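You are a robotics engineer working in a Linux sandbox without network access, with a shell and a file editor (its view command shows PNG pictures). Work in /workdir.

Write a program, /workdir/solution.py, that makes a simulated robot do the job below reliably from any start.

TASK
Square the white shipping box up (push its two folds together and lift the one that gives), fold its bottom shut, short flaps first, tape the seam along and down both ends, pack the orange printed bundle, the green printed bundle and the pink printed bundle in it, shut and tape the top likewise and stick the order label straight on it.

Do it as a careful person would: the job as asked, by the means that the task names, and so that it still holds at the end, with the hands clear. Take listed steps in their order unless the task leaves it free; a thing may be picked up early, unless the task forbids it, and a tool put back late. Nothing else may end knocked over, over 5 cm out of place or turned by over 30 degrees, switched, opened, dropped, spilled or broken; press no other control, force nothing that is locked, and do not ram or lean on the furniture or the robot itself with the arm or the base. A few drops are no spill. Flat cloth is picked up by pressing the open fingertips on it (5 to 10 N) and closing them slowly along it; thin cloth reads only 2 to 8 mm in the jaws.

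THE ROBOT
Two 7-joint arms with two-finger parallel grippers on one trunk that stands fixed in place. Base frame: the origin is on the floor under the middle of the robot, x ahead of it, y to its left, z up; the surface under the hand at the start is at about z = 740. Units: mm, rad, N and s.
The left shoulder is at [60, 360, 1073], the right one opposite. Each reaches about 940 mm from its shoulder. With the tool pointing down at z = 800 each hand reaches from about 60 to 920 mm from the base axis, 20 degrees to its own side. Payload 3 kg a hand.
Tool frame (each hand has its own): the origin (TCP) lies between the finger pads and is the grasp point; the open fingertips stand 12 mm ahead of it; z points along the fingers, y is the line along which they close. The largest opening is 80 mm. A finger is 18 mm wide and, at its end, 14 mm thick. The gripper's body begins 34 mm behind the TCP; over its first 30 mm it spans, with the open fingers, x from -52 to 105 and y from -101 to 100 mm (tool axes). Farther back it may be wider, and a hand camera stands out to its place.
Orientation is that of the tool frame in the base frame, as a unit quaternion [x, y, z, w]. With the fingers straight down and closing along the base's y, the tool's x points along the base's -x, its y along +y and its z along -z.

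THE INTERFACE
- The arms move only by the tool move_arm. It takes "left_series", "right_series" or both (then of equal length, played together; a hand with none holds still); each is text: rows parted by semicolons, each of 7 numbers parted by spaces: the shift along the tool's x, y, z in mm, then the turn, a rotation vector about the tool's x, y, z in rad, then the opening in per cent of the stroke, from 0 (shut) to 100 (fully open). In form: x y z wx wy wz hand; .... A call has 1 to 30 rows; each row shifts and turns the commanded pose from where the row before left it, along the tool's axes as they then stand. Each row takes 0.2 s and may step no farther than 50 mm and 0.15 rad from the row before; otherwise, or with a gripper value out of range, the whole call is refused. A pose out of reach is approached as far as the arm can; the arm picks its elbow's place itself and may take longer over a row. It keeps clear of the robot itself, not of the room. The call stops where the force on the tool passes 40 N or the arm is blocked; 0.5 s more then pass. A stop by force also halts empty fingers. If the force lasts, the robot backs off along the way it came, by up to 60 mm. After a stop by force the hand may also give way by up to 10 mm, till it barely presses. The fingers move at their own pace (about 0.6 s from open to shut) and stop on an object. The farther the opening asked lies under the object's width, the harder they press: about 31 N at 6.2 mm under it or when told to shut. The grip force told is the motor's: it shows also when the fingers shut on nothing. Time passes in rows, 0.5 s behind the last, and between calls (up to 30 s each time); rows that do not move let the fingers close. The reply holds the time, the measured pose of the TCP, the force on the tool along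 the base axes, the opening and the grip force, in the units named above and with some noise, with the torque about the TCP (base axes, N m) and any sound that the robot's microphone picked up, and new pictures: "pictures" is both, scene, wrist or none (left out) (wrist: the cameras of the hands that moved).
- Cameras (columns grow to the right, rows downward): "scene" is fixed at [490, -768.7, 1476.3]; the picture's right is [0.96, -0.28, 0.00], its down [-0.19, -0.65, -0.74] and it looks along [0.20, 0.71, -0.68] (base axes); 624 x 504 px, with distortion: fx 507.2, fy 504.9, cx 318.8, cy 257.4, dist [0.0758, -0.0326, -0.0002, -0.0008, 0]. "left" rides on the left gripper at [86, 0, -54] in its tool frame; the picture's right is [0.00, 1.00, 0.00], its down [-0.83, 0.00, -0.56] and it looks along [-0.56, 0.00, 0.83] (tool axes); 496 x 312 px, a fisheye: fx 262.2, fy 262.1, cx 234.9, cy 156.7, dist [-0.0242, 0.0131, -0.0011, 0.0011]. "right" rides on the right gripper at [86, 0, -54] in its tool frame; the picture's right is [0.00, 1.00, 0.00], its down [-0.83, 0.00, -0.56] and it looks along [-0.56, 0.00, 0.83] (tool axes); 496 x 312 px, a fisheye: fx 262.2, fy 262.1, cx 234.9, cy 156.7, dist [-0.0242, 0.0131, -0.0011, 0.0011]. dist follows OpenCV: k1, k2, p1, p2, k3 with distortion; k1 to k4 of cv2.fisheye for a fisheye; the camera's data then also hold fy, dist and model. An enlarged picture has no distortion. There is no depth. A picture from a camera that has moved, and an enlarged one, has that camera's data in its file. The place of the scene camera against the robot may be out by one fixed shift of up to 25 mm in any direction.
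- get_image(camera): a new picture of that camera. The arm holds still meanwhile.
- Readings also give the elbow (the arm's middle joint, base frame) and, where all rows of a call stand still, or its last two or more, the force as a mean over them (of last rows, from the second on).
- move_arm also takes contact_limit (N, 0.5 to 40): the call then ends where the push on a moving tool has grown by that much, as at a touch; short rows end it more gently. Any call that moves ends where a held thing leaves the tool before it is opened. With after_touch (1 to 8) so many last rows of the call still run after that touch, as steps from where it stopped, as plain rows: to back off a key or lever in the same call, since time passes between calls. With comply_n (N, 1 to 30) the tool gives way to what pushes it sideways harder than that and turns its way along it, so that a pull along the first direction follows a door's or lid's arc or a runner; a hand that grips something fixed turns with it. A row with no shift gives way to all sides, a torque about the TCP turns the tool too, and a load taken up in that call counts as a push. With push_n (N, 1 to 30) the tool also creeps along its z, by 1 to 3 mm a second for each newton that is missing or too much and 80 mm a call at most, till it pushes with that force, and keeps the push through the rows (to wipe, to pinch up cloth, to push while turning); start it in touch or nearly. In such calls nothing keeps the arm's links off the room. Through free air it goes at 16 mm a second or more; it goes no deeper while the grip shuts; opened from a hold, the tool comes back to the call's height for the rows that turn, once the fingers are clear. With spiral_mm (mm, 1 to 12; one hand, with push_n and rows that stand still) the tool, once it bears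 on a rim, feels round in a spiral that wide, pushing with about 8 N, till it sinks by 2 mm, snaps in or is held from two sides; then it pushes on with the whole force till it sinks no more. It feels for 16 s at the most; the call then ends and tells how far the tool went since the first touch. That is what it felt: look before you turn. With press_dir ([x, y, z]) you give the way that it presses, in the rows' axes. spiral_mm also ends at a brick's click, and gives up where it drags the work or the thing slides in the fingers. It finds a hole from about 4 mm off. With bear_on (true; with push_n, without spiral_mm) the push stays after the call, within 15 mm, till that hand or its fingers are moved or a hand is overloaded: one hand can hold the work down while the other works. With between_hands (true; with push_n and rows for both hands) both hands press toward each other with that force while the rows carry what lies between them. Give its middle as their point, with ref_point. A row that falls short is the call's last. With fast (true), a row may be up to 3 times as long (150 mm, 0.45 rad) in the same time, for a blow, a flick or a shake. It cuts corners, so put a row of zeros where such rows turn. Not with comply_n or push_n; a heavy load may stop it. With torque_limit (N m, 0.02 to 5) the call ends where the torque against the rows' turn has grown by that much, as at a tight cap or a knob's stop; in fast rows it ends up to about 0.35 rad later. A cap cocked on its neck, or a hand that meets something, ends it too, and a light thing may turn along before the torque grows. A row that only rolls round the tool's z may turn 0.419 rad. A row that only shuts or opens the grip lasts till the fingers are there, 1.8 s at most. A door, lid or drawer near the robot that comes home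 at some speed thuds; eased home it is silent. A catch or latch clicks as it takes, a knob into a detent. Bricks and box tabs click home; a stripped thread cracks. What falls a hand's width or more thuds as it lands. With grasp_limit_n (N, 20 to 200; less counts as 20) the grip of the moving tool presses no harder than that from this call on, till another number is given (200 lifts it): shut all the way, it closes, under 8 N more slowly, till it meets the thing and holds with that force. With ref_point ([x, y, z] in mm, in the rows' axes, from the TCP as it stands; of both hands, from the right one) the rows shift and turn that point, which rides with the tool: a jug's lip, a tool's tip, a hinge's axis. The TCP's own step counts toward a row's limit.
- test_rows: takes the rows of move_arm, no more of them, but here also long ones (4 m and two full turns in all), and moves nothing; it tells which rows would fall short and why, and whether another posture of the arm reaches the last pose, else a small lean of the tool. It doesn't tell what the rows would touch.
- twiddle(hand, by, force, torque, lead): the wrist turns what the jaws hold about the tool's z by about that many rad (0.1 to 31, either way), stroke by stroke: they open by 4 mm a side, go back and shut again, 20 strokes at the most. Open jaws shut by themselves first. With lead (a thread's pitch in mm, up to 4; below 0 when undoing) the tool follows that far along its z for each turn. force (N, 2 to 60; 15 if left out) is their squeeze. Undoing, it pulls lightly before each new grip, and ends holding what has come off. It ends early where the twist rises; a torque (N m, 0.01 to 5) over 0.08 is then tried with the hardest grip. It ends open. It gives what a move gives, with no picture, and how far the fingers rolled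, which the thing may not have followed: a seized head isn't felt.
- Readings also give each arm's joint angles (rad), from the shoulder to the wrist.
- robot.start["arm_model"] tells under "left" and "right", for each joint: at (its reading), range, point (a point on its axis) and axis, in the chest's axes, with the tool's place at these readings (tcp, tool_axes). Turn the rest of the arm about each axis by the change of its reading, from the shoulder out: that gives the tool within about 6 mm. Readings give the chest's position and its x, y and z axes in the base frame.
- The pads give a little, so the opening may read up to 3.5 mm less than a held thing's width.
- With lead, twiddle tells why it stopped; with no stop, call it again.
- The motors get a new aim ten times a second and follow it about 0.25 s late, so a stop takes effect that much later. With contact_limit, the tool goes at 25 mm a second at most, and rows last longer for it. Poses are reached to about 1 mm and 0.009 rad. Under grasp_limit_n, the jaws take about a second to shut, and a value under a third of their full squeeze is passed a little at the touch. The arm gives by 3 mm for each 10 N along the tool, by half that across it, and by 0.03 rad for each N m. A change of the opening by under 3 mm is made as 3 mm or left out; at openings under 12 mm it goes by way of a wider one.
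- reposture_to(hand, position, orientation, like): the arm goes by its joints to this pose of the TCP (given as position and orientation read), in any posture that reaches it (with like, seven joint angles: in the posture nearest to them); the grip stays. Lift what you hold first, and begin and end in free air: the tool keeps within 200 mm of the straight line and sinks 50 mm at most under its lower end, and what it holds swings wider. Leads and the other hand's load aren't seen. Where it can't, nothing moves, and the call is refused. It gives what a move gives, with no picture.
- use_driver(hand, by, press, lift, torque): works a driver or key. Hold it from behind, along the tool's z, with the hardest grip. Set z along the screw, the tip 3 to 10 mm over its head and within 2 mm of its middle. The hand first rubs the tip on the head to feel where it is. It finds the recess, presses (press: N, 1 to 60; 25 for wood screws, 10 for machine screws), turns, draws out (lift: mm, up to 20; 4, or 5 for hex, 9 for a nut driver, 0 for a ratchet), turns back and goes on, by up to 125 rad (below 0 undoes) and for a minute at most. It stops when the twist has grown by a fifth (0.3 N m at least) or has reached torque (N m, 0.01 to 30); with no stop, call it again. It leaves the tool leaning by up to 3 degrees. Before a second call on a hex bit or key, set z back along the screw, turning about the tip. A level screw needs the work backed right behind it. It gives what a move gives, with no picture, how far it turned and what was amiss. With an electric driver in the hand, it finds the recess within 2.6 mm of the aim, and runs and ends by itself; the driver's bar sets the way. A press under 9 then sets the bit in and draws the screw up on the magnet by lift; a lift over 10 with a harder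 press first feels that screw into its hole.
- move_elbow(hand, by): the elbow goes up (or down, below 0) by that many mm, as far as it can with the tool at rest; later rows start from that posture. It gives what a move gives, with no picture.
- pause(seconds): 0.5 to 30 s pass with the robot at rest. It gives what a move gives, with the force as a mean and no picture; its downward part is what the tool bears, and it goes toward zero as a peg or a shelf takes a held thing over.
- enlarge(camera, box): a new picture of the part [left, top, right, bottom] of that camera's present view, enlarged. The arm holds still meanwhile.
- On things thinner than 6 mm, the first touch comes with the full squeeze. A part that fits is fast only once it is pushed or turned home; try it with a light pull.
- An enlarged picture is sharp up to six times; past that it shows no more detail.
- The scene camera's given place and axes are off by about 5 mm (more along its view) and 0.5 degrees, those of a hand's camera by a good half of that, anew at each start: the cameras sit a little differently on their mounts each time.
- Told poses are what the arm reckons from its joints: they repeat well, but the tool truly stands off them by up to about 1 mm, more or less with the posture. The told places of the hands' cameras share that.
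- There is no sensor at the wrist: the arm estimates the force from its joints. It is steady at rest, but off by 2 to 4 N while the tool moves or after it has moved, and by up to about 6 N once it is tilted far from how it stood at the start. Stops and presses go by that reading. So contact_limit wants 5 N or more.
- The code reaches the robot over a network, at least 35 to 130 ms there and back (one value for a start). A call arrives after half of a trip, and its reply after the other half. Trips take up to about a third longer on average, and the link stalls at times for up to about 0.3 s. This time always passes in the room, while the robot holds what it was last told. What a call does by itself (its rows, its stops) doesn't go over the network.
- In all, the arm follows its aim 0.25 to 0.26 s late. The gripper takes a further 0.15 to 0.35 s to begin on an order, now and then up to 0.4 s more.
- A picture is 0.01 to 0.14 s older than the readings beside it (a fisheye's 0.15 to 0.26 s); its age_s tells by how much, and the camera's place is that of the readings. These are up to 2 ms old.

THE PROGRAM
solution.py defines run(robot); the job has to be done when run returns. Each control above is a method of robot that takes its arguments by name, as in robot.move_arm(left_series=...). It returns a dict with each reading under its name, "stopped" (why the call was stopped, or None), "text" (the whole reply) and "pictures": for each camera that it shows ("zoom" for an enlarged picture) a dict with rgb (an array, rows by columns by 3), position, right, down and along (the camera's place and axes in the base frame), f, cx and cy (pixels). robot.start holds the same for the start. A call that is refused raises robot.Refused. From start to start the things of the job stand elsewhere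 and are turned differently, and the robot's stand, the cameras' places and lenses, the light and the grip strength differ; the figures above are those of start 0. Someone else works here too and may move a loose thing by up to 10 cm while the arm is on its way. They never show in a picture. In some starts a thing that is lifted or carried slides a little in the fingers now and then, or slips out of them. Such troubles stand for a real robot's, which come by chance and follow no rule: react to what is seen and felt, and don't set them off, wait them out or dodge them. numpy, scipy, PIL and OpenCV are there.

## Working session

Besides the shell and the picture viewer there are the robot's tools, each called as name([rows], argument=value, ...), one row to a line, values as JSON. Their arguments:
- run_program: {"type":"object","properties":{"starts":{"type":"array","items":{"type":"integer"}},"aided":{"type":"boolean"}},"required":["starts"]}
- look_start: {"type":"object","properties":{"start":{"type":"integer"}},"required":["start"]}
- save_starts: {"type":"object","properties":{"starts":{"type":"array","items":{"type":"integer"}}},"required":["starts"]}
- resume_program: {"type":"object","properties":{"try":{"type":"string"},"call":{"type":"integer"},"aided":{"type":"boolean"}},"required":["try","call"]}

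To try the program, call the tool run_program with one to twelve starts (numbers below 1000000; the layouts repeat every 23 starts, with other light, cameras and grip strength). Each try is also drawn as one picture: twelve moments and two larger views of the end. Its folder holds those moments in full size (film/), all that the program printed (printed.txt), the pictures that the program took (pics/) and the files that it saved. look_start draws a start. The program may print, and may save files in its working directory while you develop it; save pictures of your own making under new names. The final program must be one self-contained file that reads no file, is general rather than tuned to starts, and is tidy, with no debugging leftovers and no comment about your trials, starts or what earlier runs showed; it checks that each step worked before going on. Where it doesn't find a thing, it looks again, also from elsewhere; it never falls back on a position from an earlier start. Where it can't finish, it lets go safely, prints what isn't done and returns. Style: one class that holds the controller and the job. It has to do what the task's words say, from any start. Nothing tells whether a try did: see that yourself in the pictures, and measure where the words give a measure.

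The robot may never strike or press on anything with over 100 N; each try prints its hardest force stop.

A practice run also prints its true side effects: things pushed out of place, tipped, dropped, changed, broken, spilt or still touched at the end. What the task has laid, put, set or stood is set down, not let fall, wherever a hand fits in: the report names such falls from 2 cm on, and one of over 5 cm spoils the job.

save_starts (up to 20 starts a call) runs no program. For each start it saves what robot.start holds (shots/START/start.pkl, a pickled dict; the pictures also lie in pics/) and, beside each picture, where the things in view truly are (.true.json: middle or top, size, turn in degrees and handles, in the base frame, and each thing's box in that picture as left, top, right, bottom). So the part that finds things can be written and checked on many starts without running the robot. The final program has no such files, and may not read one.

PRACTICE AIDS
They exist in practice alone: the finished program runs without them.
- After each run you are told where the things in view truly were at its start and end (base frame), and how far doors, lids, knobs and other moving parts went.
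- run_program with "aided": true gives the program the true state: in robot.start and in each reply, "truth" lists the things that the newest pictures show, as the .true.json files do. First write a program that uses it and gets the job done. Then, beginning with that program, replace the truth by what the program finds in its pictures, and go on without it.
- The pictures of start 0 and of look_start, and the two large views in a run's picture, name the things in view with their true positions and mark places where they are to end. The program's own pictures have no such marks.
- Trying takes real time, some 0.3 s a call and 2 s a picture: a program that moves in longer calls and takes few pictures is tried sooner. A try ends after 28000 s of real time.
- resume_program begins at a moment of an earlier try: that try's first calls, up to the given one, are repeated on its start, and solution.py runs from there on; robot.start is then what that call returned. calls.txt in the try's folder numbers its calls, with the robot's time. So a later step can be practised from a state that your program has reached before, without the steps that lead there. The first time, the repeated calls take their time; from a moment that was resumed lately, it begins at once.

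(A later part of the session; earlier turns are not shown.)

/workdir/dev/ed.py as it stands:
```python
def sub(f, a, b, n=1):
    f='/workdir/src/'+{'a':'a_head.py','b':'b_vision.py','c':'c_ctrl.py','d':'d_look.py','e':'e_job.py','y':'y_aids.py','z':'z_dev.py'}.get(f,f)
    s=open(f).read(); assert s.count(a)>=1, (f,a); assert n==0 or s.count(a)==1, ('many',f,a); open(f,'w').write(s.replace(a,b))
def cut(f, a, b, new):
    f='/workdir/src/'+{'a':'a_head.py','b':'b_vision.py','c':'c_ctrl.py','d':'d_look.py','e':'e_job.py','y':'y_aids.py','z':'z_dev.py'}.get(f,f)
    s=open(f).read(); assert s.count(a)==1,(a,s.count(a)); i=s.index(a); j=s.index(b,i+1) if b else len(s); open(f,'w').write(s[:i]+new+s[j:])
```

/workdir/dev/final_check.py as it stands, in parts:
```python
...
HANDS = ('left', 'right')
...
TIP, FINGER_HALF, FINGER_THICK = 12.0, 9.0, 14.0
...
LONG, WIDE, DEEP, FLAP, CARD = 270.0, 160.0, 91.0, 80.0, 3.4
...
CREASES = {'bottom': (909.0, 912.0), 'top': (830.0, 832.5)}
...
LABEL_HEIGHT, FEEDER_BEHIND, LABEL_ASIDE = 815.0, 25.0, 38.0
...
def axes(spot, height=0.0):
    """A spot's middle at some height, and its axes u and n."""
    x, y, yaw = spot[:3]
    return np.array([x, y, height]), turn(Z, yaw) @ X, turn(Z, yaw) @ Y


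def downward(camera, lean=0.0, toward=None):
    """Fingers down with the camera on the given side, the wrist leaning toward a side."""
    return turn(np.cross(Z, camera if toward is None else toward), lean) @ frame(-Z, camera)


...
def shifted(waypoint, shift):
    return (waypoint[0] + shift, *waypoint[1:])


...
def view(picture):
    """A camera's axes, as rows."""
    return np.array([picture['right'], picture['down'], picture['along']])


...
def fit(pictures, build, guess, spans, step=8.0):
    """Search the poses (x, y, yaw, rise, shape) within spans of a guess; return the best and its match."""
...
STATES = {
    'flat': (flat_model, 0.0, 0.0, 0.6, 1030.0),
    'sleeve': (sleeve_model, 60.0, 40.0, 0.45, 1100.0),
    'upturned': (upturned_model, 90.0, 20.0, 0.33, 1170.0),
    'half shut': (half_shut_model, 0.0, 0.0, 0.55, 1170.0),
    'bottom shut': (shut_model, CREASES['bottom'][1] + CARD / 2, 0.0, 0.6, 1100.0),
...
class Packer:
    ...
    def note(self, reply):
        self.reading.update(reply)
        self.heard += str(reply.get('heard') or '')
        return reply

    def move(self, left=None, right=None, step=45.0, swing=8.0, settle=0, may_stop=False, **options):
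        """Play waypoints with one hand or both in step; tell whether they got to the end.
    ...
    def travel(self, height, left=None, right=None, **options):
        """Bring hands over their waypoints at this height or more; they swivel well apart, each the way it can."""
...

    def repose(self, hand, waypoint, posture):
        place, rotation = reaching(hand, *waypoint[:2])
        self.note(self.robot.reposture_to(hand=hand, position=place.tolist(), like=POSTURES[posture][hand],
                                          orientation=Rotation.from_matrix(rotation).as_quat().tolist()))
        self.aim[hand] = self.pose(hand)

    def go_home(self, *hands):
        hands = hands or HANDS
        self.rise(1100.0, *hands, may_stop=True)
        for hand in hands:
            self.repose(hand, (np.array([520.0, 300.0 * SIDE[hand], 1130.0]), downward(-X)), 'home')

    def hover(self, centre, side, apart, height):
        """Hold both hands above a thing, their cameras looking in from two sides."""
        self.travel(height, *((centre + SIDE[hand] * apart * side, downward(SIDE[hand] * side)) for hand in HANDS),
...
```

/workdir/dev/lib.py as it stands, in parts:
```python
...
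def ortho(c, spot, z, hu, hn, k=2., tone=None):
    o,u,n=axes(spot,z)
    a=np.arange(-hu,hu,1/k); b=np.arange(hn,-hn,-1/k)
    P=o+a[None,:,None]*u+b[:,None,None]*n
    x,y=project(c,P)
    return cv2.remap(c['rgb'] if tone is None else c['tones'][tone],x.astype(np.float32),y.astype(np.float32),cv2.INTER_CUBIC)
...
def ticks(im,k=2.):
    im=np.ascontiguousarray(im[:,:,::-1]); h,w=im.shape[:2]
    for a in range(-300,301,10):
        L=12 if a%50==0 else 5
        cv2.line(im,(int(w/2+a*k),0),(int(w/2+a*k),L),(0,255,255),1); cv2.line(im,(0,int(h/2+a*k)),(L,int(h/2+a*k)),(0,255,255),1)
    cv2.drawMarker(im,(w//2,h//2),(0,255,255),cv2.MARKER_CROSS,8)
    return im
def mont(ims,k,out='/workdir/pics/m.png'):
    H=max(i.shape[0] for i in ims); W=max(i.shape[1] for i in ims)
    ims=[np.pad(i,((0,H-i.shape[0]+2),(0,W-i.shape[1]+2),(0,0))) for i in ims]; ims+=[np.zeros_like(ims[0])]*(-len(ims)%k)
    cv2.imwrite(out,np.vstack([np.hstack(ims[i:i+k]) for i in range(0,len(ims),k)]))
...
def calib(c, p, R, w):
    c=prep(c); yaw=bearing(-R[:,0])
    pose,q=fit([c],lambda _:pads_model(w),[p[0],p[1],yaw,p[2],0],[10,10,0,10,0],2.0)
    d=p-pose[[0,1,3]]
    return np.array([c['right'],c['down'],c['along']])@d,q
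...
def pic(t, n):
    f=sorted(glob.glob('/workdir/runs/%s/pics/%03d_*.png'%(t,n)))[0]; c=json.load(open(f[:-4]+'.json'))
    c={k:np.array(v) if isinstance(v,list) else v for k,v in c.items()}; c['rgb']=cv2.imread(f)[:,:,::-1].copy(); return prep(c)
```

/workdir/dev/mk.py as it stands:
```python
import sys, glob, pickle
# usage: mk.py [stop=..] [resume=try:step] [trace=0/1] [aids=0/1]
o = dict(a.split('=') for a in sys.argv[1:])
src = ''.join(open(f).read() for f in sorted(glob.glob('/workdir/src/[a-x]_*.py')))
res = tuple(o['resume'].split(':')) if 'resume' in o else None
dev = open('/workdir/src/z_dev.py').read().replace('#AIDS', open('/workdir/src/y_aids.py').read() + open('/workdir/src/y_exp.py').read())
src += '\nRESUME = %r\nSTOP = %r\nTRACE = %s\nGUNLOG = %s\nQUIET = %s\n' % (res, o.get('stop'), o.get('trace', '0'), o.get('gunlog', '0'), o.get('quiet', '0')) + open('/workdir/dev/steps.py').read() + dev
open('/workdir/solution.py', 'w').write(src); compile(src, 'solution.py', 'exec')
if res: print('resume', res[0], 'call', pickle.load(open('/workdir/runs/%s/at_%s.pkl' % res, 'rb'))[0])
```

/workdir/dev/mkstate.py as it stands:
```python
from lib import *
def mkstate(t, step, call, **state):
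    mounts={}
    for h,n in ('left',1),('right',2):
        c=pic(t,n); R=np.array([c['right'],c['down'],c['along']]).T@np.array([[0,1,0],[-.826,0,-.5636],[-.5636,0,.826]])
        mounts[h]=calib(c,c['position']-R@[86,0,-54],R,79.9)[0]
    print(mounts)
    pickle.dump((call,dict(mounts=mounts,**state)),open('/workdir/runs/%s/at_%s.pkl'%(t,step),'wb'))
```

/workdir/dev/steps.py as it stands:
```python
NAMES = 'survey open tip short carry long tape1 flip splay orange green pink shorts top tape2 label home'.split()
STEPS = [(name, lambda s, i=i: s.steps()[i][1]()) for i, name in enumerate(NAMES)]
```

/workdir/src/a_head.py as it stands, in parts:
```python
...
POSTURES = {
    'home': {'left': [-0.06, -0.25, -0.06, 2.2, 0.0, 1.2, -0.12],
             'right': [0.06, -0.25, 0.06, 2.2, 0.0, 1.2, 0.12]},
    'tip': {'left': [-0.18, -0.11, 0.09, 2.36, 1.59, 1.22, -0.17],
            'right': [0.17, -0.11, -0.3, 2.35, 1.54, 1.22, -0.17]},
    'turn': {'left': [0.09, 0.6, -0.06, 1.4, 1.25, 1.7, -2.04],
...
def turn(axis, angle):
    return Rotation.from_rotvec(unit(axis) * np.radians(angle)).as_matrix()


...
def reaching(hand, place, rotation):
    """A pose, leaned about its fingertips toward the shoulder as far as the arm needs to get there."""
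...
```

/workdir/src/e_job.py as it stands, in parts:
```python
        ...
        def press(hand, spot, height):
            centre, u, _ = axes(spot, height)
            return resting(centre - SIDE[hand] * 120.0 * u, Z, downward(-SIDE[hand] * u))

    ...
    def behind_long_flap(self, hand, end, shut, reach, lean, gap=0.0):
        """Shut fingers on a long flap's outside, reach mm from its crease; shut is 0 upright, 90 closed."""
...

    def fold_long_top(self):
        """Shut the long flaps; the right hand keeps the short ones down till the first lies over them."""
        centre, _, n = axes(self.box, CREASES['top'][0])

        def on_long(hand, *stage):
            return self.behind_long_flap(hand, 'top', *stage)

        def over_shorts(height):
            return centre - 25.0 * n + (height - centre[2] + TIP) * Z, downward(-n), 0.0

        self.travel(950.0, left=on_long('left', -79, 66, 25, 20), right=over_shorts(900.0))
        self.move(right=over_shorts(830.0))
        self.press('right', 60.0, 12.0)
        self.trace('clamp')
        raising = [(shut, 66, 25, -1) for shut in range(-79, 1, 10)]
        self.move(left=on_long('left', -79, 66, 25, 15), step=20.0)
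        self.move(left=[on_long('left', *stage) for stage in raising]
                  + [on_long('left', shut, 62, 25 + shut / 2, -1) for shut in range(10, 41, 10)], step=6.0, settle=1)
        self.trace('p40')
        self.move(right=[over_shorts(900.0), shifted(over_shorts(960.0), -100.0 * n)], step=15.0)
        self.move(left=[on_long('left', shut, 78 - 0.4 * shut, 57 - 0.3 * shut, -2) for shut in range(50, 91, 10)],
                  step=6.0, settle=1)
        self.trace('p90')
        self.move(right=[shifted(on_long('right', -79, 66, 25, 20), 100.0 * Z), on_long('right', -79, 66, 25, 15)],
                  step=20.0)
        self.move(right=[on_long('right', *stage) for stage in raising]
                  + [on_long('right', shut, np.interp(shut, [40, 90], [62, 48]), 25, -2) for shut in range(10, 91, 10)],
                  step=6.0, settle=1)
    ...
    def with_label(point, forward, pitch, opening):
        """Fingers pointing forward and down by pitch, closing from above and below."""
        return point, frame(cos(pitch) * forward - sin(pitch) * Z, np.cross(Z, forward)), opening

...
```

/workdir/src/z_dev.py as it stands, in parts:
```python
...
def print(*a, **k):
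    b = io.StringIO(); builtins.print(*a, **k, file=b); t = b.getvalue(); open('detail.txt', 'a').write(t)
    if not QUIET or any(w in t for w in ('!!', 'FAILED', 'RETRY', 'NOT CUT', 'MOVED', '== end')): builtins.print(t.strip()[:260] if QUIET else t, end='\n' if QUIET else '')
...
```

```bash
cd /workdir && cat > dev/tmp_a.py <<'E'
from mkstate import *
t='108_start60'
mounts={}
for h,n in ('left',1),('right',2):
    c=pic(t,n); R=np.array([c['right'],c['down'],c['along']]).T@np.array([[0,1,0],[-.826,0,-.5636],[-.5636,0,.826]])
    mounts[h]=calib(c,c['position']-R@[86,0,-54],R,79.9)[0]
ims=[]
for ns in (232,233),(260,261),(286,287):
    cs=[]
    for h,n in zip(HANDS,ns):
        c=pic(t,n); c['position']=c['position']+mounts[h]@view(c); cs.append(c)
    pose,q=fit(cs,spread_model,[680,-70,-16,0,STATES['spread'][1]],[40,60,10,0,STATES['spread'][2]],10.); print(pose,q)
    for c in cs: ims.append(ticks(ortho(c,pose[:3],776.,150,90,1.6),1.6))
mont(ims,2)
E
cd dev && python3 tmp_a.py; cd ..; grep -h " press " runs/106_start4[3-9]/log.txt runs/106_start5*/log.txt | awk '$1>255' | cut -d'|' -f2 | cut -c1-40 | tr '\n' ';'
```

```text
[696.25 -66.75 -14.88   0.    79.12] 0.9368366914636949
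[696.75 -66.25 -14.88   0.    79.  ] 0.9078497045180377
[695.75 -71.25 -14.97   0.    81.5 ] 0.8196218154009651
 [642 13 789] f[-0.8 0.2 2.8] w0 j[ 0.3 ; [643 13 788] f[-3.5 -1.7 8.6] w0 j[ 0.3; [682 -39 789] f[-0.5 1. 3.2] w0 j[ 0.2 ; [682 -39 787] f[-2.7 -2.5 9.6] w0 j[ 0.; [648 -48 789] f[-1. 1.3 5.1] w0 j[ 0.2 ; [649 -47 787] f[-3.6 -1.9 10.8] w0 j[ 0; [652 -47 789] f[0.3 1.5 3.2] w0 j[ 0.2 ; [652 -47 788] f[-2.7 -0.3 11.1] w0 j[ 0; [ 647 -130 790] f[ 0.3 -0.7 3.4] w0 j[ ; [ 648 -130 788] f[-2.4 -1.9 10.3] w0 j[; [647 -70 788] f[-1.6 -0.9 3. ] w0 j[ 0.; [647 -70 787] f[-4.4 -2.8 9.6] w0 j[ 0.; [654 15 789] f[ 0.4 -1. 3.4] w0 j[ 0.3 ; [654 15 788] f[-1.3 -3. 10.6] w0 j[ 0.3; [649 -24 802] f[0.9 0.9 1. ] w0 j[ 0.3 ; [649 -23 802] f[-1.5 -0.9 8. ] w0 j[ 0.; [ 790 -277 810] f[-0.6 0.2 3.2] w0 j[-0; [ 790 -277 810] f[-1.9 0.4 6.7] w0 j[-0; [674 -94 789] f[-0.8 -0.6 2.9] w0 j[ 0.; [675 -94 787] f[-3.1 -2.5 8.4] w0 j[ 0.; [678 -62 790] f[-0.5 -1.2 2.1] w0 j[ 0.; [678 -62 789] f[-3.3 -3. 9.5] w0 j[ 0.2;
```

View /workdir/pics/m.png

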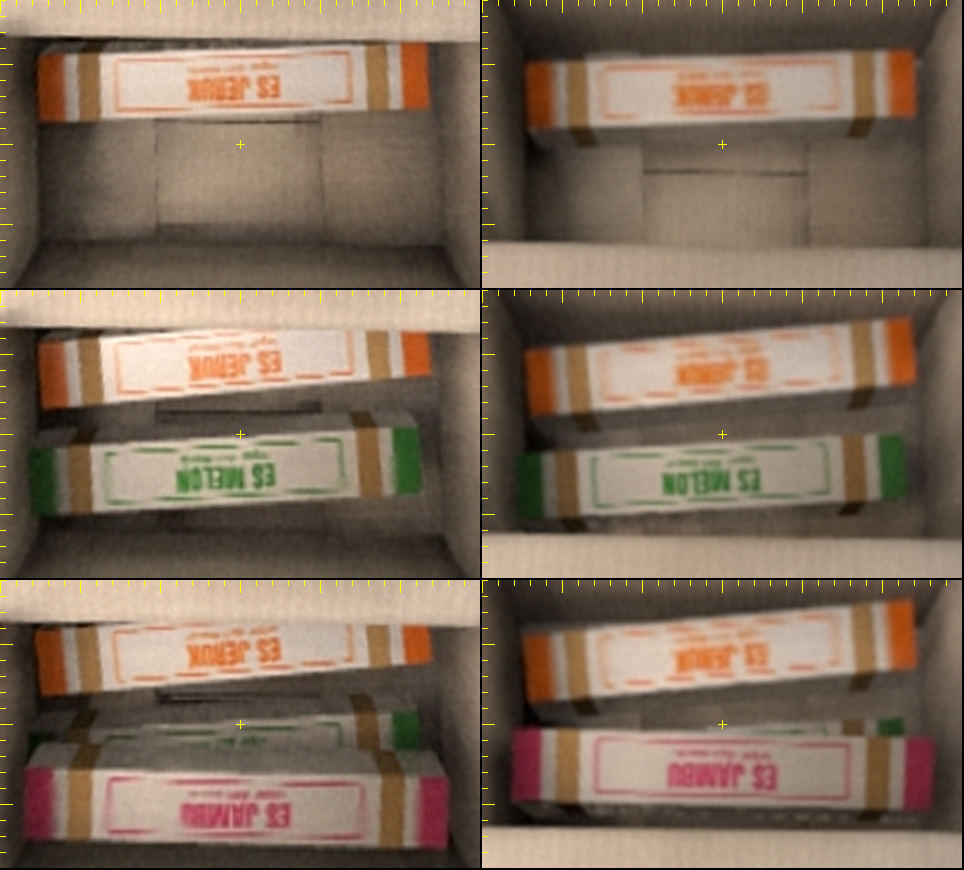

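```bash
cd /workdir && cat > dev/tmp_e.py <<'E'
from ed import *
sub('e','''    def fold_long_top(self):
        """Shut the long flaps; the right hand keeps the short ones down till the first lies over them."""
        centre, _, n = axes(self.box, CREASES['top'][0])

        def on_long(hand, *stage):
            return self.behind_long_flap(hand, 'top', *stage)

        def over_shorts(height):
            return centre - 25.0 * n + (height - centre[2] + TIP) * Z, downward(-n), 0.0

        self.travel(950.0, left=on_long('left', -79, 66, 25, 20), right=over_shorts(900.0))
        self.move(right=over_shorts(830.0))
        self.press('right', 60.0, 12.0)
''','''    def over_shorts(self, height, aside=-25.0):
        """The right hand's waypoint with its fingertips between the short top flaps and its body across them."""
        centre, _, n = axes(self.box, height + TIP)
        return centre + aside * n, downward(-n), 0.0

    def hold_short_top(self):
        """Press the short flaps down; the fingers first push aside a bundle that lies on top of the others."""
        for aside in -25.0, -62.0, 3.0:
            self.move(right=self.over_shorts(830.0, aside), step=15.0, settle=1)
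            if self.move(right=self.over_shorts(791.0, aside), step=4.0, settle=1, contact_limit=12, may_stop=True):
                self.move(right=self.over_shorts(791.0), step=3.0)
                return self.press('right', 25.0, 12.0)
            self.move(right=self.over_shorts(830.0, aside), step=15.0)
        raise RuntimeError('the bundles lie too high')

    def fold_long_top(self):
        """Shut the long flaps; the right hand keeps the short ones down till the first lies over them."""
        def on_long(hand, *stage):
            return self.behind_long_flap(hand, 'top', *stage)

        self.travel(950.0, left=on_long('left', -79, 66, 25, 20), right=self.over_shorts(900.0))
        self.hold_short_top()
''')
sub('e','''[over_shorts(900.0), shifted(over_shorts(960.0), -100.0 * n)]''','''[self.over_shorts(900.0), self.over_shorts(960.0, -125.0)]''')
E
cd dev && python3 tmp_e.py; cat > tmp_a.py <<'E'
from mkstate import *
mkstate('108_start60','top',264,box=np.array([695.75,-71.25,-14.97]),corner=81.5,state='spread',table_edge=560.,opening={'left':0.,'right':0.},things={'gun':np.array([690.,-370,2]),'label':np.array([823.,-515,0])})
E
python3 tmp_a.py; cd ..; sed -n 335,360p runs/108_start54/calls.txt | sed 's/ s move_arm//' | tr '\n' ';'; grep -n "^THINGS" -A12 src/b_vision.py;  python3 dev/mk.py resume=108_start60:top stop=tape2
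```

```text
{'left': array([ 0.9 , -2.22,  1.57]), 'right': array([ 2.16, -1.19,  3.78])}
335 909.5 s get_image;336 914.0;337 914.1 s get_image;338 914.1 s get_image;339 915.2;340 917.8 s reposture_to;341 921.1;342 921.2 s get_image;343 925.8;344 930.1;345 932.4;346 933.4;347 935.3;348 937.8;349 942.4;350 944.8;351 944.8 s get_image;352 949.2;353 949.2 s get_image;354 951.7;355 952.8;356 955.8 s reposture_to;357 958.2 s reposture_to;249:THINGS = {
250-    'gun': ([(gun_model, 0.55)], (700.0, -350.0, 0.0), (230.0, 300.0, 80.0)),
251-    'label': ([(label_model, 0.5)], (800.0, -520.0, 0.0), (220.0, 220.0, 45.0)),
252-    **{colour: ([(partial(bundle_model, colour), 0.38), *OVERTURNED], (770.0, 230.0, 0.0), (230.0, 470.0, 90.0))
253-       for colour in COLOURS},
254-}
255-
256-
resume 108_start60 call 264
```

resume_program(try="108_start60", call=264, aided=true)

```text
start 60: the program ran to its end; ended at 822 s after 28 calls; force stops 0; side effects: order box back top is still touched; order box front top is still touched; picture: runs/111_start60/film.png
truly, at the start (base frame, mm): white shipping box middle [753.0, 20.0, 742.0], turned -90.0 degrees; orange printed bundle middle [719.0, 241.0, 754.0], turned -31.0 degrees; white shipping box inside top [713.0, 20.0, 823.0], turned -90.0 degrees; green printed bundle middle [827.0, 454.0, 754.0], turned 2.0 degrees; pink printed bundle middle [790.0, 365.0, 754.0], turned 0.0 degrees; order label middle [823.0, -515.0, 815.0], turned -90.0 degrees; white shipping box back bottom flap middle [667.0, -140.0, 751.0], turned to 0.0 degrees (shut 90.0, open 0.0); white shipping box right bottom flap middle [671.0, -195.0, 745.0], turned to -0.0 degrees (shut 90.0, open 0.0); white shipping box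 front bottom flap middle [667.0, 20.0, 742.0], turned to 0.0 degrees (shut 90.0, open 0.0); white shipping box back wall middle [753.0, -140.0, 751.0], turned to 178.0 degrees (shut 90.0, open 0.0); white shipping box left bottom flap middle [671.0, 75.0, 748.0], turned to 0.0 degrees (shut 90.0, open 0.0); white shipping box right wall middle [753.0, -195.0, 745.0], turned to 2.0 degrees (shut 90.0, open 0.0); white shipping box left wall middle [753.0, 75.0, 748.0], turned to 2.0 degrees (shut 90.0, open 0.0); white shipping box back top flap middle [839.0, -140.0, 751.0], turned to 0.0 degrees (shut 90.0, open 0.0)
truly, at the end (base frame, mm): white shipping box middle [676.0, -147.0, 787.0], turned 165.0 degrees; orange printed bundle middle [704.0, -22.0, 762.0], turned 170.0 degrees; white shipping box inside top [698.0, -68.0, 748.0], turned 165.0 degrees; green printed bundle middle [682.0, -80.0, 761.0], turned 169.0 degrees; pink printed bundle middle [678.0, -130.0, 768.0], turned 164.0 degrees; order label middle [823.0, -515.0, 815.0], turned -90.0 degrees; white shipping box right top flap middle [602.0, -41.0, 829.0], turned to 90.0 degrees (shut 90.0, open 0.0); white shipping box right wall middle [563.0, -31.0, 788.0], turned to 87.6 degrees (shut 90.0, open 0.0); white shipping box back top flap middle [703.0, -27.0, 833.0], turned to 90.3 degrees (shut 90.0, open 0.0); white shipping box front top flap middle [687.0, -108.0, 833.0], turned to 90.3 degrees (shut 90.0, open 0.0); white shipping box back wall middle [713.0, 12.0, 788.0], turned to 92.4 degrees (shut 90.0, open 0.0); white shipping box back bottom flap middle [703.0, -27.0, 742.0], turned to 89.8 degrees (shut 90.0, open 0.0); white shipping box front bottom flap middle [687.0, -108.0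, 742.0], turned to 89.8 degrees (shut 90.0, open 0.0); white shipping box left top flap middle [787.0, -94.0, 829.0], turned to 90.0 degrees (shut 90.0, open 0.0); white shipping box left bottom flap middle [787.0, -94.0, 746.0], turned to 89.7 degrees (shut 90.0, open 0.0); white shipping box left wall middle [827.0, -103.0, 788.0], turned to 87.6 degrees (shut 90.0, open 0.0)
truly, parts that move: white shipping box back bottom flap turns from 90 (shut) to 0 (open) degrees: 0 at the start, -0.4 to 90.4 on the way, 89.8 at the end; white shipping box right bottom flap turns from 90 (shut) to 0 (open) degrees: -0 at the start, -0 to 151.9 on the way, 89.7 at the end; white shipping box front bottom flap turns from 90 (shut) to 0 (open) degrees: 0 at the start, 0 to 90.4 on the way, 89.8 at the end; white shipping box back wall turns from 90 (shut) to 0 (open) degrees: 178 at the start, 45 to 178 on the way, 92.4 at the end; white shipping box left bottom flap turns from 90 (shut) to 0 (open) degrees: 0 at the start, 0 to 154.2 on the way, 89.7 at the end; white shipping box right wall turns from 90 (shut) to 0 (open) degrees: 2 at the start, 2 to 135 on the way, 87.6 at the end; white shipping box left wall turns from 90 (shut) to 0 (open) degrees: 2 at the start, 2 to 135 on the way, 87.6 at the end; white shipping box back top flap turns from 90 (shut) to 0 (open) degrees: 0 at the start, -146.3 to 90.3 on the way, 90.3 at the end
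== top 264
 held flaps 0.72 [2.  0.  0.5];== tape2 292
```

```bash
cd /workdir && cat > dev/tmp_a.py <<'E'
from mkstate import *
mkstate('108_start54','label',353,box=np.array([656.,-23.5,-11.]),corner=834.2,state='top shut',table_edge=510.,opening={'left':60.,'right':0.},things={'gun':np.array([637.,-303,1]),'label':np.array([695.,-482,-5])})
E
cd dev; python3 tmp_a.py; cd ..; grep -n "^STATES" -A12 src/b_vision.py; cat > src/y_exp.py <<'E'
def probe(s):
    centre, u, n = axes(s.box, CREASES['top'][1] + CARD / 2)
    def goal(up=210, aside=0): return s.with_label(centre - 15 * u - (LABEL_ASIDE + aside) * n + up * Z, u, 45, 0.0)
    def attempt(tag, *a):
        try: s.repose('right', goal(*a), 'label'); print(tag, 'ok', s.reading['right_joint angles'], s.reading['time']); return True
        except s.robot.Refused as e: print(tag, e); return False
    print(s.pose('left')[0], s.pose('right')[0], s.reading['right_joint angles'])
    if attempt('same') or attempt('again'): return
    s.go_home('left')
    if attempt('left home') or attempt('higher', 260) or attempt('aside', 210, 80): return
    s.go_home('right'); attempt('via home')
STEPS[NAMES.index('label')] = ('label', probe)
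E
python3 dev/mk.py resume=108_start54:label stop=home; grep -h " repose " runs/106_start4[3-9]/log.txt runs/106_start5*/log.txt | cut -d'|' -f2 | grep -v "1130\]" | grep "w0\|w1" | cut -c1-100 | tail -12
```

```text
{'left': array([-2.15,  0.07,  5.06]), 'right': array([ 0.9 , -0.6 , -0.28])}
237:STATES = {
238-    'flat': (flat_model, 0.0, 0.0, 0.6, 1030.0),
239-    'sleeve': (sleeve_model, 60.0, 40.0, 0.45, 1100.0),
240-    'upturned': (upturned_model, 90.0, 20.0, 0.33, 1170.0),
241-    'half shut': (half_shut_model, 0.0, 0.0, 0.55, 1170.0),
242-    'bottom shut': (shut_model, CREASES['bottom'][1] + CARD / 2, 0.0, 0.6, 1100.0),
243-    'upright': (upright_model, 0.0, 0.0, 0.33, 1090.0),
244-    'spread': (spread_model, 78.0, 12.0, 0.55, 1090.0),
245-    'top shut': (shut_model, CREASES['top'][1] + CARD / 2, 0.0, 0.65, 1020.0),
246-}
247-# The things on the table: model and least match for each way to lie, and the middle and spans of where they may be.
248-OVERTURNED = [(partial(overturned_model, width, TABLE + height), 0.55) for width, height in SECTIONS]
249-THINGS = {
resume 108_start54 call 353
 [ 520 -300 1131] f[ 0. -1.3 -0.3] w0 j[ 0.1 -0.3 0. 2.2 0. 1.2 0.1] 
 [ 660 -104 1044] f[ 2.6 -1.2 0.8] w0 j[ 1.8 0.9 -1.4 2.1 0.9 0.4 1.8] 
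 [ 634 -97 1099] f[-0.5 0.7 -0.9] w0 j[ 1.5 0.6 -1.3 1.7 0.6 1.3 1.9] 
 [ 662 -152 1099] f[ 1.4 -0.9 -2.3] w0 j[ 0.2 0.3 0.1 1.7 -0. 1.2 -1. ] 
 [ 652 -174 1100] f[-1. -2.3 -1.4] w0 j[ 0.1 0.2 0.2 1.7 -0. 1.2 -1.2] 
 [ 656 -302 1122] f[-2.1 -3.1 0.3] w0 j[-0.1 0.1 -0.1 2.1 1.5 1.3 -0.1] 
 [ 663 -119 1100] f[ 0.2 -1.2 -0.2] w0 j[ 0.2 0.3 0.2 1.6 -0. 1.2 -0.9] 
 [ 662 -124 1100] f[ 1.5 -1.2 1.3] w0 j[ 0.3 0.3 0.1 1.6 -0. 1.2 -0.9] 
 [ 661 -74 1044] f[ 3.8 -4.2 0.9] w0 j[ 1.8 1. -1.4 2.1 0.9 0.4 1.8] 
 [ 638 -69 1099] f[ 0.9 -0.7 0.7] w0 j[ 1.4 0.6 -1.2 1.6 0.6 1.4 1.9] 
 [ 667 -123 1101] f[ 1.4 -1.1 0.6] w0 j[ 0.2 0.3 0.2 1.6 -0.1 1.2 -0.9] 
 [ 520 -300 1129] f[ 0.6 -0.3 -0.3] w0 j[ 0.1 -0.3 0.1 2.2 0. 1.2 0.1] 
```

resume_program(try="108_start54", call=353, aided=true)

```text
start 54: the program ran to its end; ended at 953 s after 2 calls; force stops 0; side effects: order label is still touched; picture: runs/112_start54/film.png
truly, at the start (base frame, mm): orange printed bundle middle [714.0, 252.0, 754.0], turned -3.0 degrees; white shipping box inside top [663.0, 70.0, 823.0], turned -90.0 degrees; green printed bundle middle [603.0, 434.0, 754.0], turned 99.0 degrees; pink printed bundle middle [801.0, 433.0, 754.0], turned -82.0 degrees; order label middle [695.0, -482.0, 815.0], turned -95.0 degrees; white shipping box back bottom flap middle [617.0, -90.0, 751.0], turned to 0.0 degrees (shut 90.0, open 0.0); white shipping box right bottom flap middle [621.0, -145.0, 745.0], turned to -0.0 degrees (shut 90.0, open 0.0); white shipping box front bottom flap middle [617.0, 70.0, 742.0], turned to 0.0 degrees (shut 90.0, open 0.0); white shipping box back wall middle [703.0, -90.0, 751.0], turned to 178.0 degrees (shut 90.0, open 0.0); white shipping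 box right wall middle [703.0, -145.0, 745.0], turned to 2.0 degrees (shut 90.0, open 0.0); white shipping box left bottom flap middle [621.0, 125.0, 748.0], turned to 0.0 degrees (shut 90.0, open 0.0); white shipping box left wall middle [703.0, 125.0, 748.0], turned to 2.0 degrees (shut 90.0, open 0.0); white shipping box back top flap middle [789.0, -90.0, 751.0], turned to 0.0 degrees (shut 90.0, open 0.0); red tape gun middle [732.0, -285.0, 769.0], turned 0.0 degrees; white shipping box front top flap middle [789.0, 70.0, 742.0], turned to 0.0 degrees (shut 90.0, open 0.0)
truly, at the end (base frame, mm): white shipping box middle [641.0, -104.0, 787.0], turned 169.0 degrees; order label middle [666.0, -65.0, 1000.0], turned -101.0 degrees; white shipping box front top flap middle [648.0, -64.0, 833.0], turned to 90.2 degrees (shut 90.0, open 0.0); white shipping box back top flap middle [661.0, 18.0, 833.0], turned to 90.3 degrees (shut 90.0, open 0.0); white shipping box right top flap middle [560.0, -5.0, 829.0], turned to 90.0 degrees (shut 90.0, open 0.0); white shipping box left top flap middle [749.0, -41.0, 829.0], turned to 90.0 degrees (shut 90.0, open 0.0); white shipping box back wall middle [669.0, 58.0, 787.0], turned to 90.8 degrees (shut 90.0, open 0.0); white shipping box right wall middle [520.0, 3.0, 787.0], turned to 89.2 degrees (shut 90.0, open 0.0); white shipping box left wall middle [789.0, -48.0, 787.0], turned to 89.2 degrees (shut 90.0, open 0.0); red tape gun middle [730.0, -285.0, 769.0], turned 1.0 degrees; box leaflet middle [1004.0, 33.0, 873.0], turned -81.0 degrees
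truly, parts that move: white shipping box back bottom flap turns from 90 (shut) to 0 (open) degrees: 0 at the start, -0.1 to 90.4 on the way, 90 at the end; white shipping box right bottom flap turns from 90 (shut) to 0 (open) degrees: -0 at the start, -0 to 150.1 on the way, 89.8 at the end; white shipping box front bottom flap turns from 90 (shut) to 0 (open) degrees: 0 at the start, 0 to 90.5 on the way, 90 at the end; white shipping box back wall turns from 90 (shut) to 0 (open) degrees: 178 at the start, 45 to 178 on the way, 90.8 at the end; white shipping box right wall turns from 90 (shut) to 0 (open) degrees: 2 at the start, 2 to 135 on the way, 89.2 at the end; white shipping box left bottom flap turns from 90 (shut) to 0 (open) degrees: 0 at the start, 0 to 154 on the way, 89.7 at the end; white shipping box left wall turns from 90 (shut) to 0 (open) degrees: 2 at the start, 2 to 135 on the way, 89.2 at the end; white shipping box back top flap turns from 90 (shut) to 0 (open) degrees: 0 at the start, -145.8 to 90.3 on the way, 90.3 at the end
== label 353
[ 692.2  188.3 1129.8] [ 598.4 -474.  1040.5] [0.37, -0.068, -0.4, 2.431, 1.415, -0.058, 0.175]
same it found no way there; nothing moved
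again ok [1.895, 0.977, -1.443, 2.121, 0.913, 0.401, 1.813] 953.5
== home 355
```

```bash
cd /workdir && : > src/y_exp.py && cat > dev/tmp_e.py <<'E'
from ed import *
cut('c','    def repose(self','    def go_home','''    def repose(self, hand, waypoint, posture):
        """Go to a waypoint by the joints. The arm's search for a way can miss; it is asked again, also from home."""
        place, rotation = reaching(hand, *waypoint[:2])
        for attempt in range(8):
            if attempt == 3 and posture != 'home':
                self.go_home(hand)
            with suppress(self.robot.Refused):
                self.note(self.robot.reposture_to(hand=hand, position=place.tolist(), like=POSTURES[posture][hand],
                                                  orientation=Rotation.from_matrix(rotation).as_quat().tolist()))
                self.aim[hand] = self.pose(hand)
                return
        raise RuntimeError('the %s arm finds no way into its posture' % hand)

''')
E
cd dev; python3 tmp_e.py; cat > tmp_a.py <<'E'
from mkstate import *
t='108_start55'
mounts={}
for h,n in ('left',1),('right',2):
    c=pic(t,n); R=np.array([c['right'],c['down'],c['along']]).T@np.array([[0,1,0],[-.826,0,-.5636],[-.5636,0,.826]])
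    mounts[h]=calib(c,c['position']-R@[86,0,-54],R,79.9)[0]
H=np.array([686,-346,0])-turn(Z,51)@[93,-18,0]
print(H)
ims=[]
for n,z in (173,792.),(180,792.),(182,792.),(173,770.):
    c=pic(t,n); c['position']=c['position']+mounts['right']@view(c)
    spot=np.array([*(H+turn(Z,51)@[100,0,0])[:2],51.])
    ims.append(ticks(ortho(c,spot,z,180,100,1.8),1.8))
mont(ims,2)
E
python3 tmp_a.py; cd ..; sed -n 1,125p src/b_vision.py; grep -n "def last_joint" -B3 -A28 src/a_head.py; grep -n "def reaching" -A16 src/a_head.py; grep -n "def downward" -A12 src/a_head.py;  grep -n "def clearance" -A26 src/a_head.py
```

```text
[ 613.48 -406.95    0.  ]
# ---------------------------------------------------------------- finding things
# A model is a list of features (tone, points, inward) in a thing's own axes. With
# inward given, the tone steps up across the points; with None, it is high at them.

def view(picture):
    """A camera's axes, as rows."""
    return np.array([picture['right'], picture['down'], picture['along']])


def project(picture, points):
    """The columns and rows at which a hand's fisheye sees points."""
    x, y, z = np.moveaxis(np.float32(points - picture['position']) @ np.float32(view(picture)).T, -1, 0)
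    radius = np.hypot(x, y) + np.float32(1e-6)
    angle = np.arctan2(radius, z)
    scale = angle * np.polyval(np.float32([*picture['dist'][3::-1], 1.0]), angle * angle) / radius
    return picture['f'] * x * scale + picture['cx'], picture['fy'] * y * scale + picture['cy']


def tones(rgb):
    """Maps of a picture's brightness and colours, scaled so that 1 is a clear difference."""
    red, green, blue = np.log(cv2.GaussianBlur(rgb.astype(np.float32), (0, 0), 0.6) + 8.0).transpose(2, 0, 1)
    hues = {'tape': np.minimum(red - green, green - blue),
            'orange': np.minimum(red - green, green - blue) - 0.12,
            'green': green - np.maximum(red, blue),
            'pink': np.minimum(red - green, 3.0 * (blue - green) + 0.1),
            'red': red - green - np.abs(green - blue)}
    return {'light': red / 0.25, 'warm': (red - blue) / 0.2,
            'plain': cv2.erode(np.minimum(0.35 - np.ptp([red, green, blue], axis=0), 0.0), np.ones((3, 3))) / 0.1,
            'rim': cv2.morphologyEx(red - blue, cv2.MORPH_TOPHAT, np.ones((7, 7))) / 0.09 - 0.45,
            **{hue: np.maximum(level - 0.1, 0.0) / 0.2 for hue, level in hues.items()}}


def sample(picture, tone, points, spread=0):
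    """A tone at points (rows, columns, 3), its peaks widened by spread pixels; NaN out of view."""
    maps = picture['tones']
    if spread and (tone, spread) not in maps:
        widened = cv2.dilate(maps[tone], np.ones((2 * spread - 1,) * 2))
        maps[tone, spread] = cv2.GaussianBlur(widened, (0, 0), spread / 2)
    columns, rows = project(picture, points)
    return cv2.remap(maps[tone, spread] if spread else maps[tone], columns.astype(np.float32), rows.astype(np.float32),
                     cv2.INTER_LINEAR, borderMode=cv2.BORDER_CONSTANT, borderValue=np.nan)


def match(pictures, model, poses, width):
    """How well a model fits, from 0 to 1, at each pose (x, y, yaw, rise), to within width."""
    def placed(points):
        cosine, sine = cos(poses[:, 2:3]), sin(poses[:, 2:3])
        return np.stack([poses[:, :1] + cosine * points[:, 0] - sine * points[:, 1],
                         poses[:, 1:2] + sine * points[:, 0] + cosine * points[:, 1], poses[:, 3:4] + points[:, 2]], -1)

    total = seen = 0.0
    for tone, points, inward in model:
        spots = [placed(points)] if inward is None else [placed(points + side * width * inward) for side in (1, -1)]
        for picture in pictures:
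            if inward is None:
                level = sample(picture, tone, spots[0], max(1, round(width)))
            else:
                level = sample(picture, tone, spots[0]) - sample(picture, tone, spots[1])
            total, seen = total + np.nansum(np.tanh(level), 1), seen + np.isfinite(level).sum(1)
    return total / np.maximum(seen, sum(len(points) for _, points, _ in model))


def fit(pictures, build, guess, spans, step=8.0):
    """Search the poses (x, y, yaw, rise, shape) within spans of a guess; return the best and its match."""
    size = max(np.hypot(*points[:, :2].T).max() for _, points, _ in build(guess[4]))
    scale = np.array([1.0, 1.0, 70.0 / size, 1.0, 0.5])

    def grid(centre, counts, pace):
        lines = [value + pace * unit_step * np.arange(-count, count + 1)
                 for value, count, unit_step in zip(centre, counts, scale)]
        return np.stack(np.meshgrid(*lines), -1).reshape(-1, 5)

    def scores(poses, width):
        result = np.zeros(len(poses))
        for shape in np.unique(poses[:, 4]):
            same = np.flatnonzero(poses[:, 4] == shape)
            for part in np.array_split(same, len(same) // 2000 + 1):
                result[part] = match(pictures, build(shape), poses[part].astype(np.float32), width)
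        return result

    poses = grid(guess, np.round(np.array(spans) / scale / step).astype(int), step)
    rough, found = scores(poses, 0.9 * step), []
    for _ in range(4):
        pose = poses[np.argmax(rough)]
        rough[np.abs((poses - pose) / scale).max(1) < 2.1 * step] = -1.0
        for pace, width in (step / 2, 0.7 * step), (step / 4, 0.4 * step), (step / 8, step / 4), (step / 20, step / 4):
            for _ in range(6):
                near = grid(pose, np.sign(spans).astype(int), pace)
                before, pose = pose, near[np.argmax(scores(near, width))]
                if np.allclose(before, pose):
                    break
        found.append((pose, scores(pose[None], 0.4 * step)[0]))
    return max(found, key=lambda each: each[1])


def edge(tone, start, end, inward=None, count=10):
    return tone, np.linspace(start, end, 2 * count + 1)[1::2], None if inward is None else unit(inward)


def sides(tone, half_long, half_wide, height, count, middle=(0.0, 0.0)):
    """The two edges along x of a level rectangle."""
    middles = {side: np.array([*middle, height]) + side * half_wide * Y for side in (-1, 1)}
    return [edge(tone, at - half_long * X, at + half_long * X, -side * Y, count) for side, at in middles.items()]


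def ends(tone, half_long, half_wide, height, count, middle=(0.0, 0.0)):
    """The two edges along y of a level rectangle."""
    middles = {end: np.array([*middle, height]) + end * half_long * X for end in (-1, 1)}
    return [edge(tone, at - half_wide * Y, at + half_wide * Y, -end * X, count) for end, at in middles.items()]


def outline(tone, half_long, half_wide, height, count, middle=(0.0, 0.0)):
    return (sides(tone, half_long, half_wide, height, count, middle)
            + ends(tone, half_long, half_wide, height, count, middle))


def pads_model(opening):
    """The dark pads against the grey fingers, for a hand that points down with its camera behind."""
    features, corners = [], np.array([[-8.0, 9.3, -11.5], [-8.0, 9.3, 4.0], [10.0, 9.3, 4.0]]) + opening / 2 * Y
    for side in -1, 1:
        tip, heel, far = corners * [1, side, 1]
        features += [edge('light', tip, heel, side * Y, 6), edge('light', heel, far, side * Y + Z, 6),
                     edge('light', tip, tip - 7.0 * side * Y, -Z, 4)]
    return features

155-    return tip - TIP * leaned[:, 2], leaned
156-
157-
158:def last_joint(hand, waypoint):
159-    """About where the last joint stands with the fingers down; it runs from -209 to 119."""
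160-    angle = bearing(-waypoint[1][:, 0]) - bearing(waypoint[0] - SHOULDER[hand])
161-    return (SIDE[hand] * angle + 225.0) % 360.0 - 225.0
162-
163-
148:def reaching(hand, place, rotation):
149-    """A pose, leaned about its fingertips toward the shoulder as far as the arm needs to get there."""
150-    tip = place + TIP * rotation[:, 2]
151-    for lean in range(25):
152-        leaned = turn(np.cross(Z, SHOULDER[hand] - tip), lean) @ rotation
153-        if stretch(hand, (tip - TIP * leaned[:, 2], leaned)) < REACH + 6.0:
154-            break
155-    return tip - TIP * leaned[:, 2], leaned
156-
157-
158-def last_joint(hand, waypoint):
159-    """About where the last joint stands with the fingers down; it runs from -209 to 119."""
160-    angle = bearing(-waypoint[1][:, 0]) - bearing(waypoint[0] - SHOULDER[hand])
161-    return (SIDE[hand] * angle + 225.0) % 360.0 - 225.0
162-
163-
104:def downward(camera, lean=0.0, toward=None):
105-    """Fingers down with the camera on the given side, the wrist leaning toward a side."""
106-    return turn(np.cross(Z, camera if toward is None else toward), lean) @ frame(-Z, camera)
107-
108-
109-def resting(point, normal, rotation, opening=0.0):
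110-    """The waypoint at which the fingertips just touch a face around a point."""
111-    across = FINGER_THICK + 0.4 * opening
112-    lift = FINGER_HALF * abs(rotation[:, 0] @ normal) + across * abs(rotation[:, 1] @ normal)
113-    return point + lift * normal - TIP * rotation[:, 2], rotation, opening
114-
115-
116-def shifted(waypoint, shift):
133:def clearance(spot, half_long, half_wide, things):
134-    """How far a rectangle on the table stays from things, given by their names and spots."""
135-    discs = np.vstack([np.array(FOOTPRINTS[name]) @ turn(Z, where[2]).T + [*(where[:2] - spot[:2]), 0.0]
136-                       for name, where in things.items()]) @ turn(Z, spot[2])
137-    beyond = np.abs(discs[:, :2]) - [half_long, half_wide]
138-    return np.min(np.linalg.norm(np.maximum(beyond, 0.0), axis=1) + np.minimum(beyond.max(1), 0.0) - discs[:, 2])
139-
140-
141-def hand_clearance(waypoint, things):
142-    """How far the gripper's body and its camera stay from tall things, with the fingers about down."""
143-    place, rotation = waypoint[:2]
144-    return min(clearance([*(place + rotation @ middle)[:2], bearing(rotation[:, 0])],
145-                         half_x, half_y * np.hypot(*rotation[:2, 1]), things) for middle, half_x, half_y in HAND_PARTS)
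146-
147-
148-def reaching(hand, place, rotation):
149-    """A pose, leaned about its fingertips toward the shoulder as far as the arm needs to get there."""
150-    tip = place + TIP * rotation[:, 2]
151-    for lean in range(25):
152-        leaned = turn(np.cross(Z, SHOULDER[hand] - tip), lean) @ rotation
153-        if stretch(hand, (tip - TIP * leaned[:, 2], leaned)) < REACH + 6.0:
154-            break
155-    return tip - TIP * leaned[:, 2], leaned
156-
157-
158-def last_joint(hand, waypoint):
159-    """About where the last joint stands with the fingers down; it runs from -209 to 119."""
```

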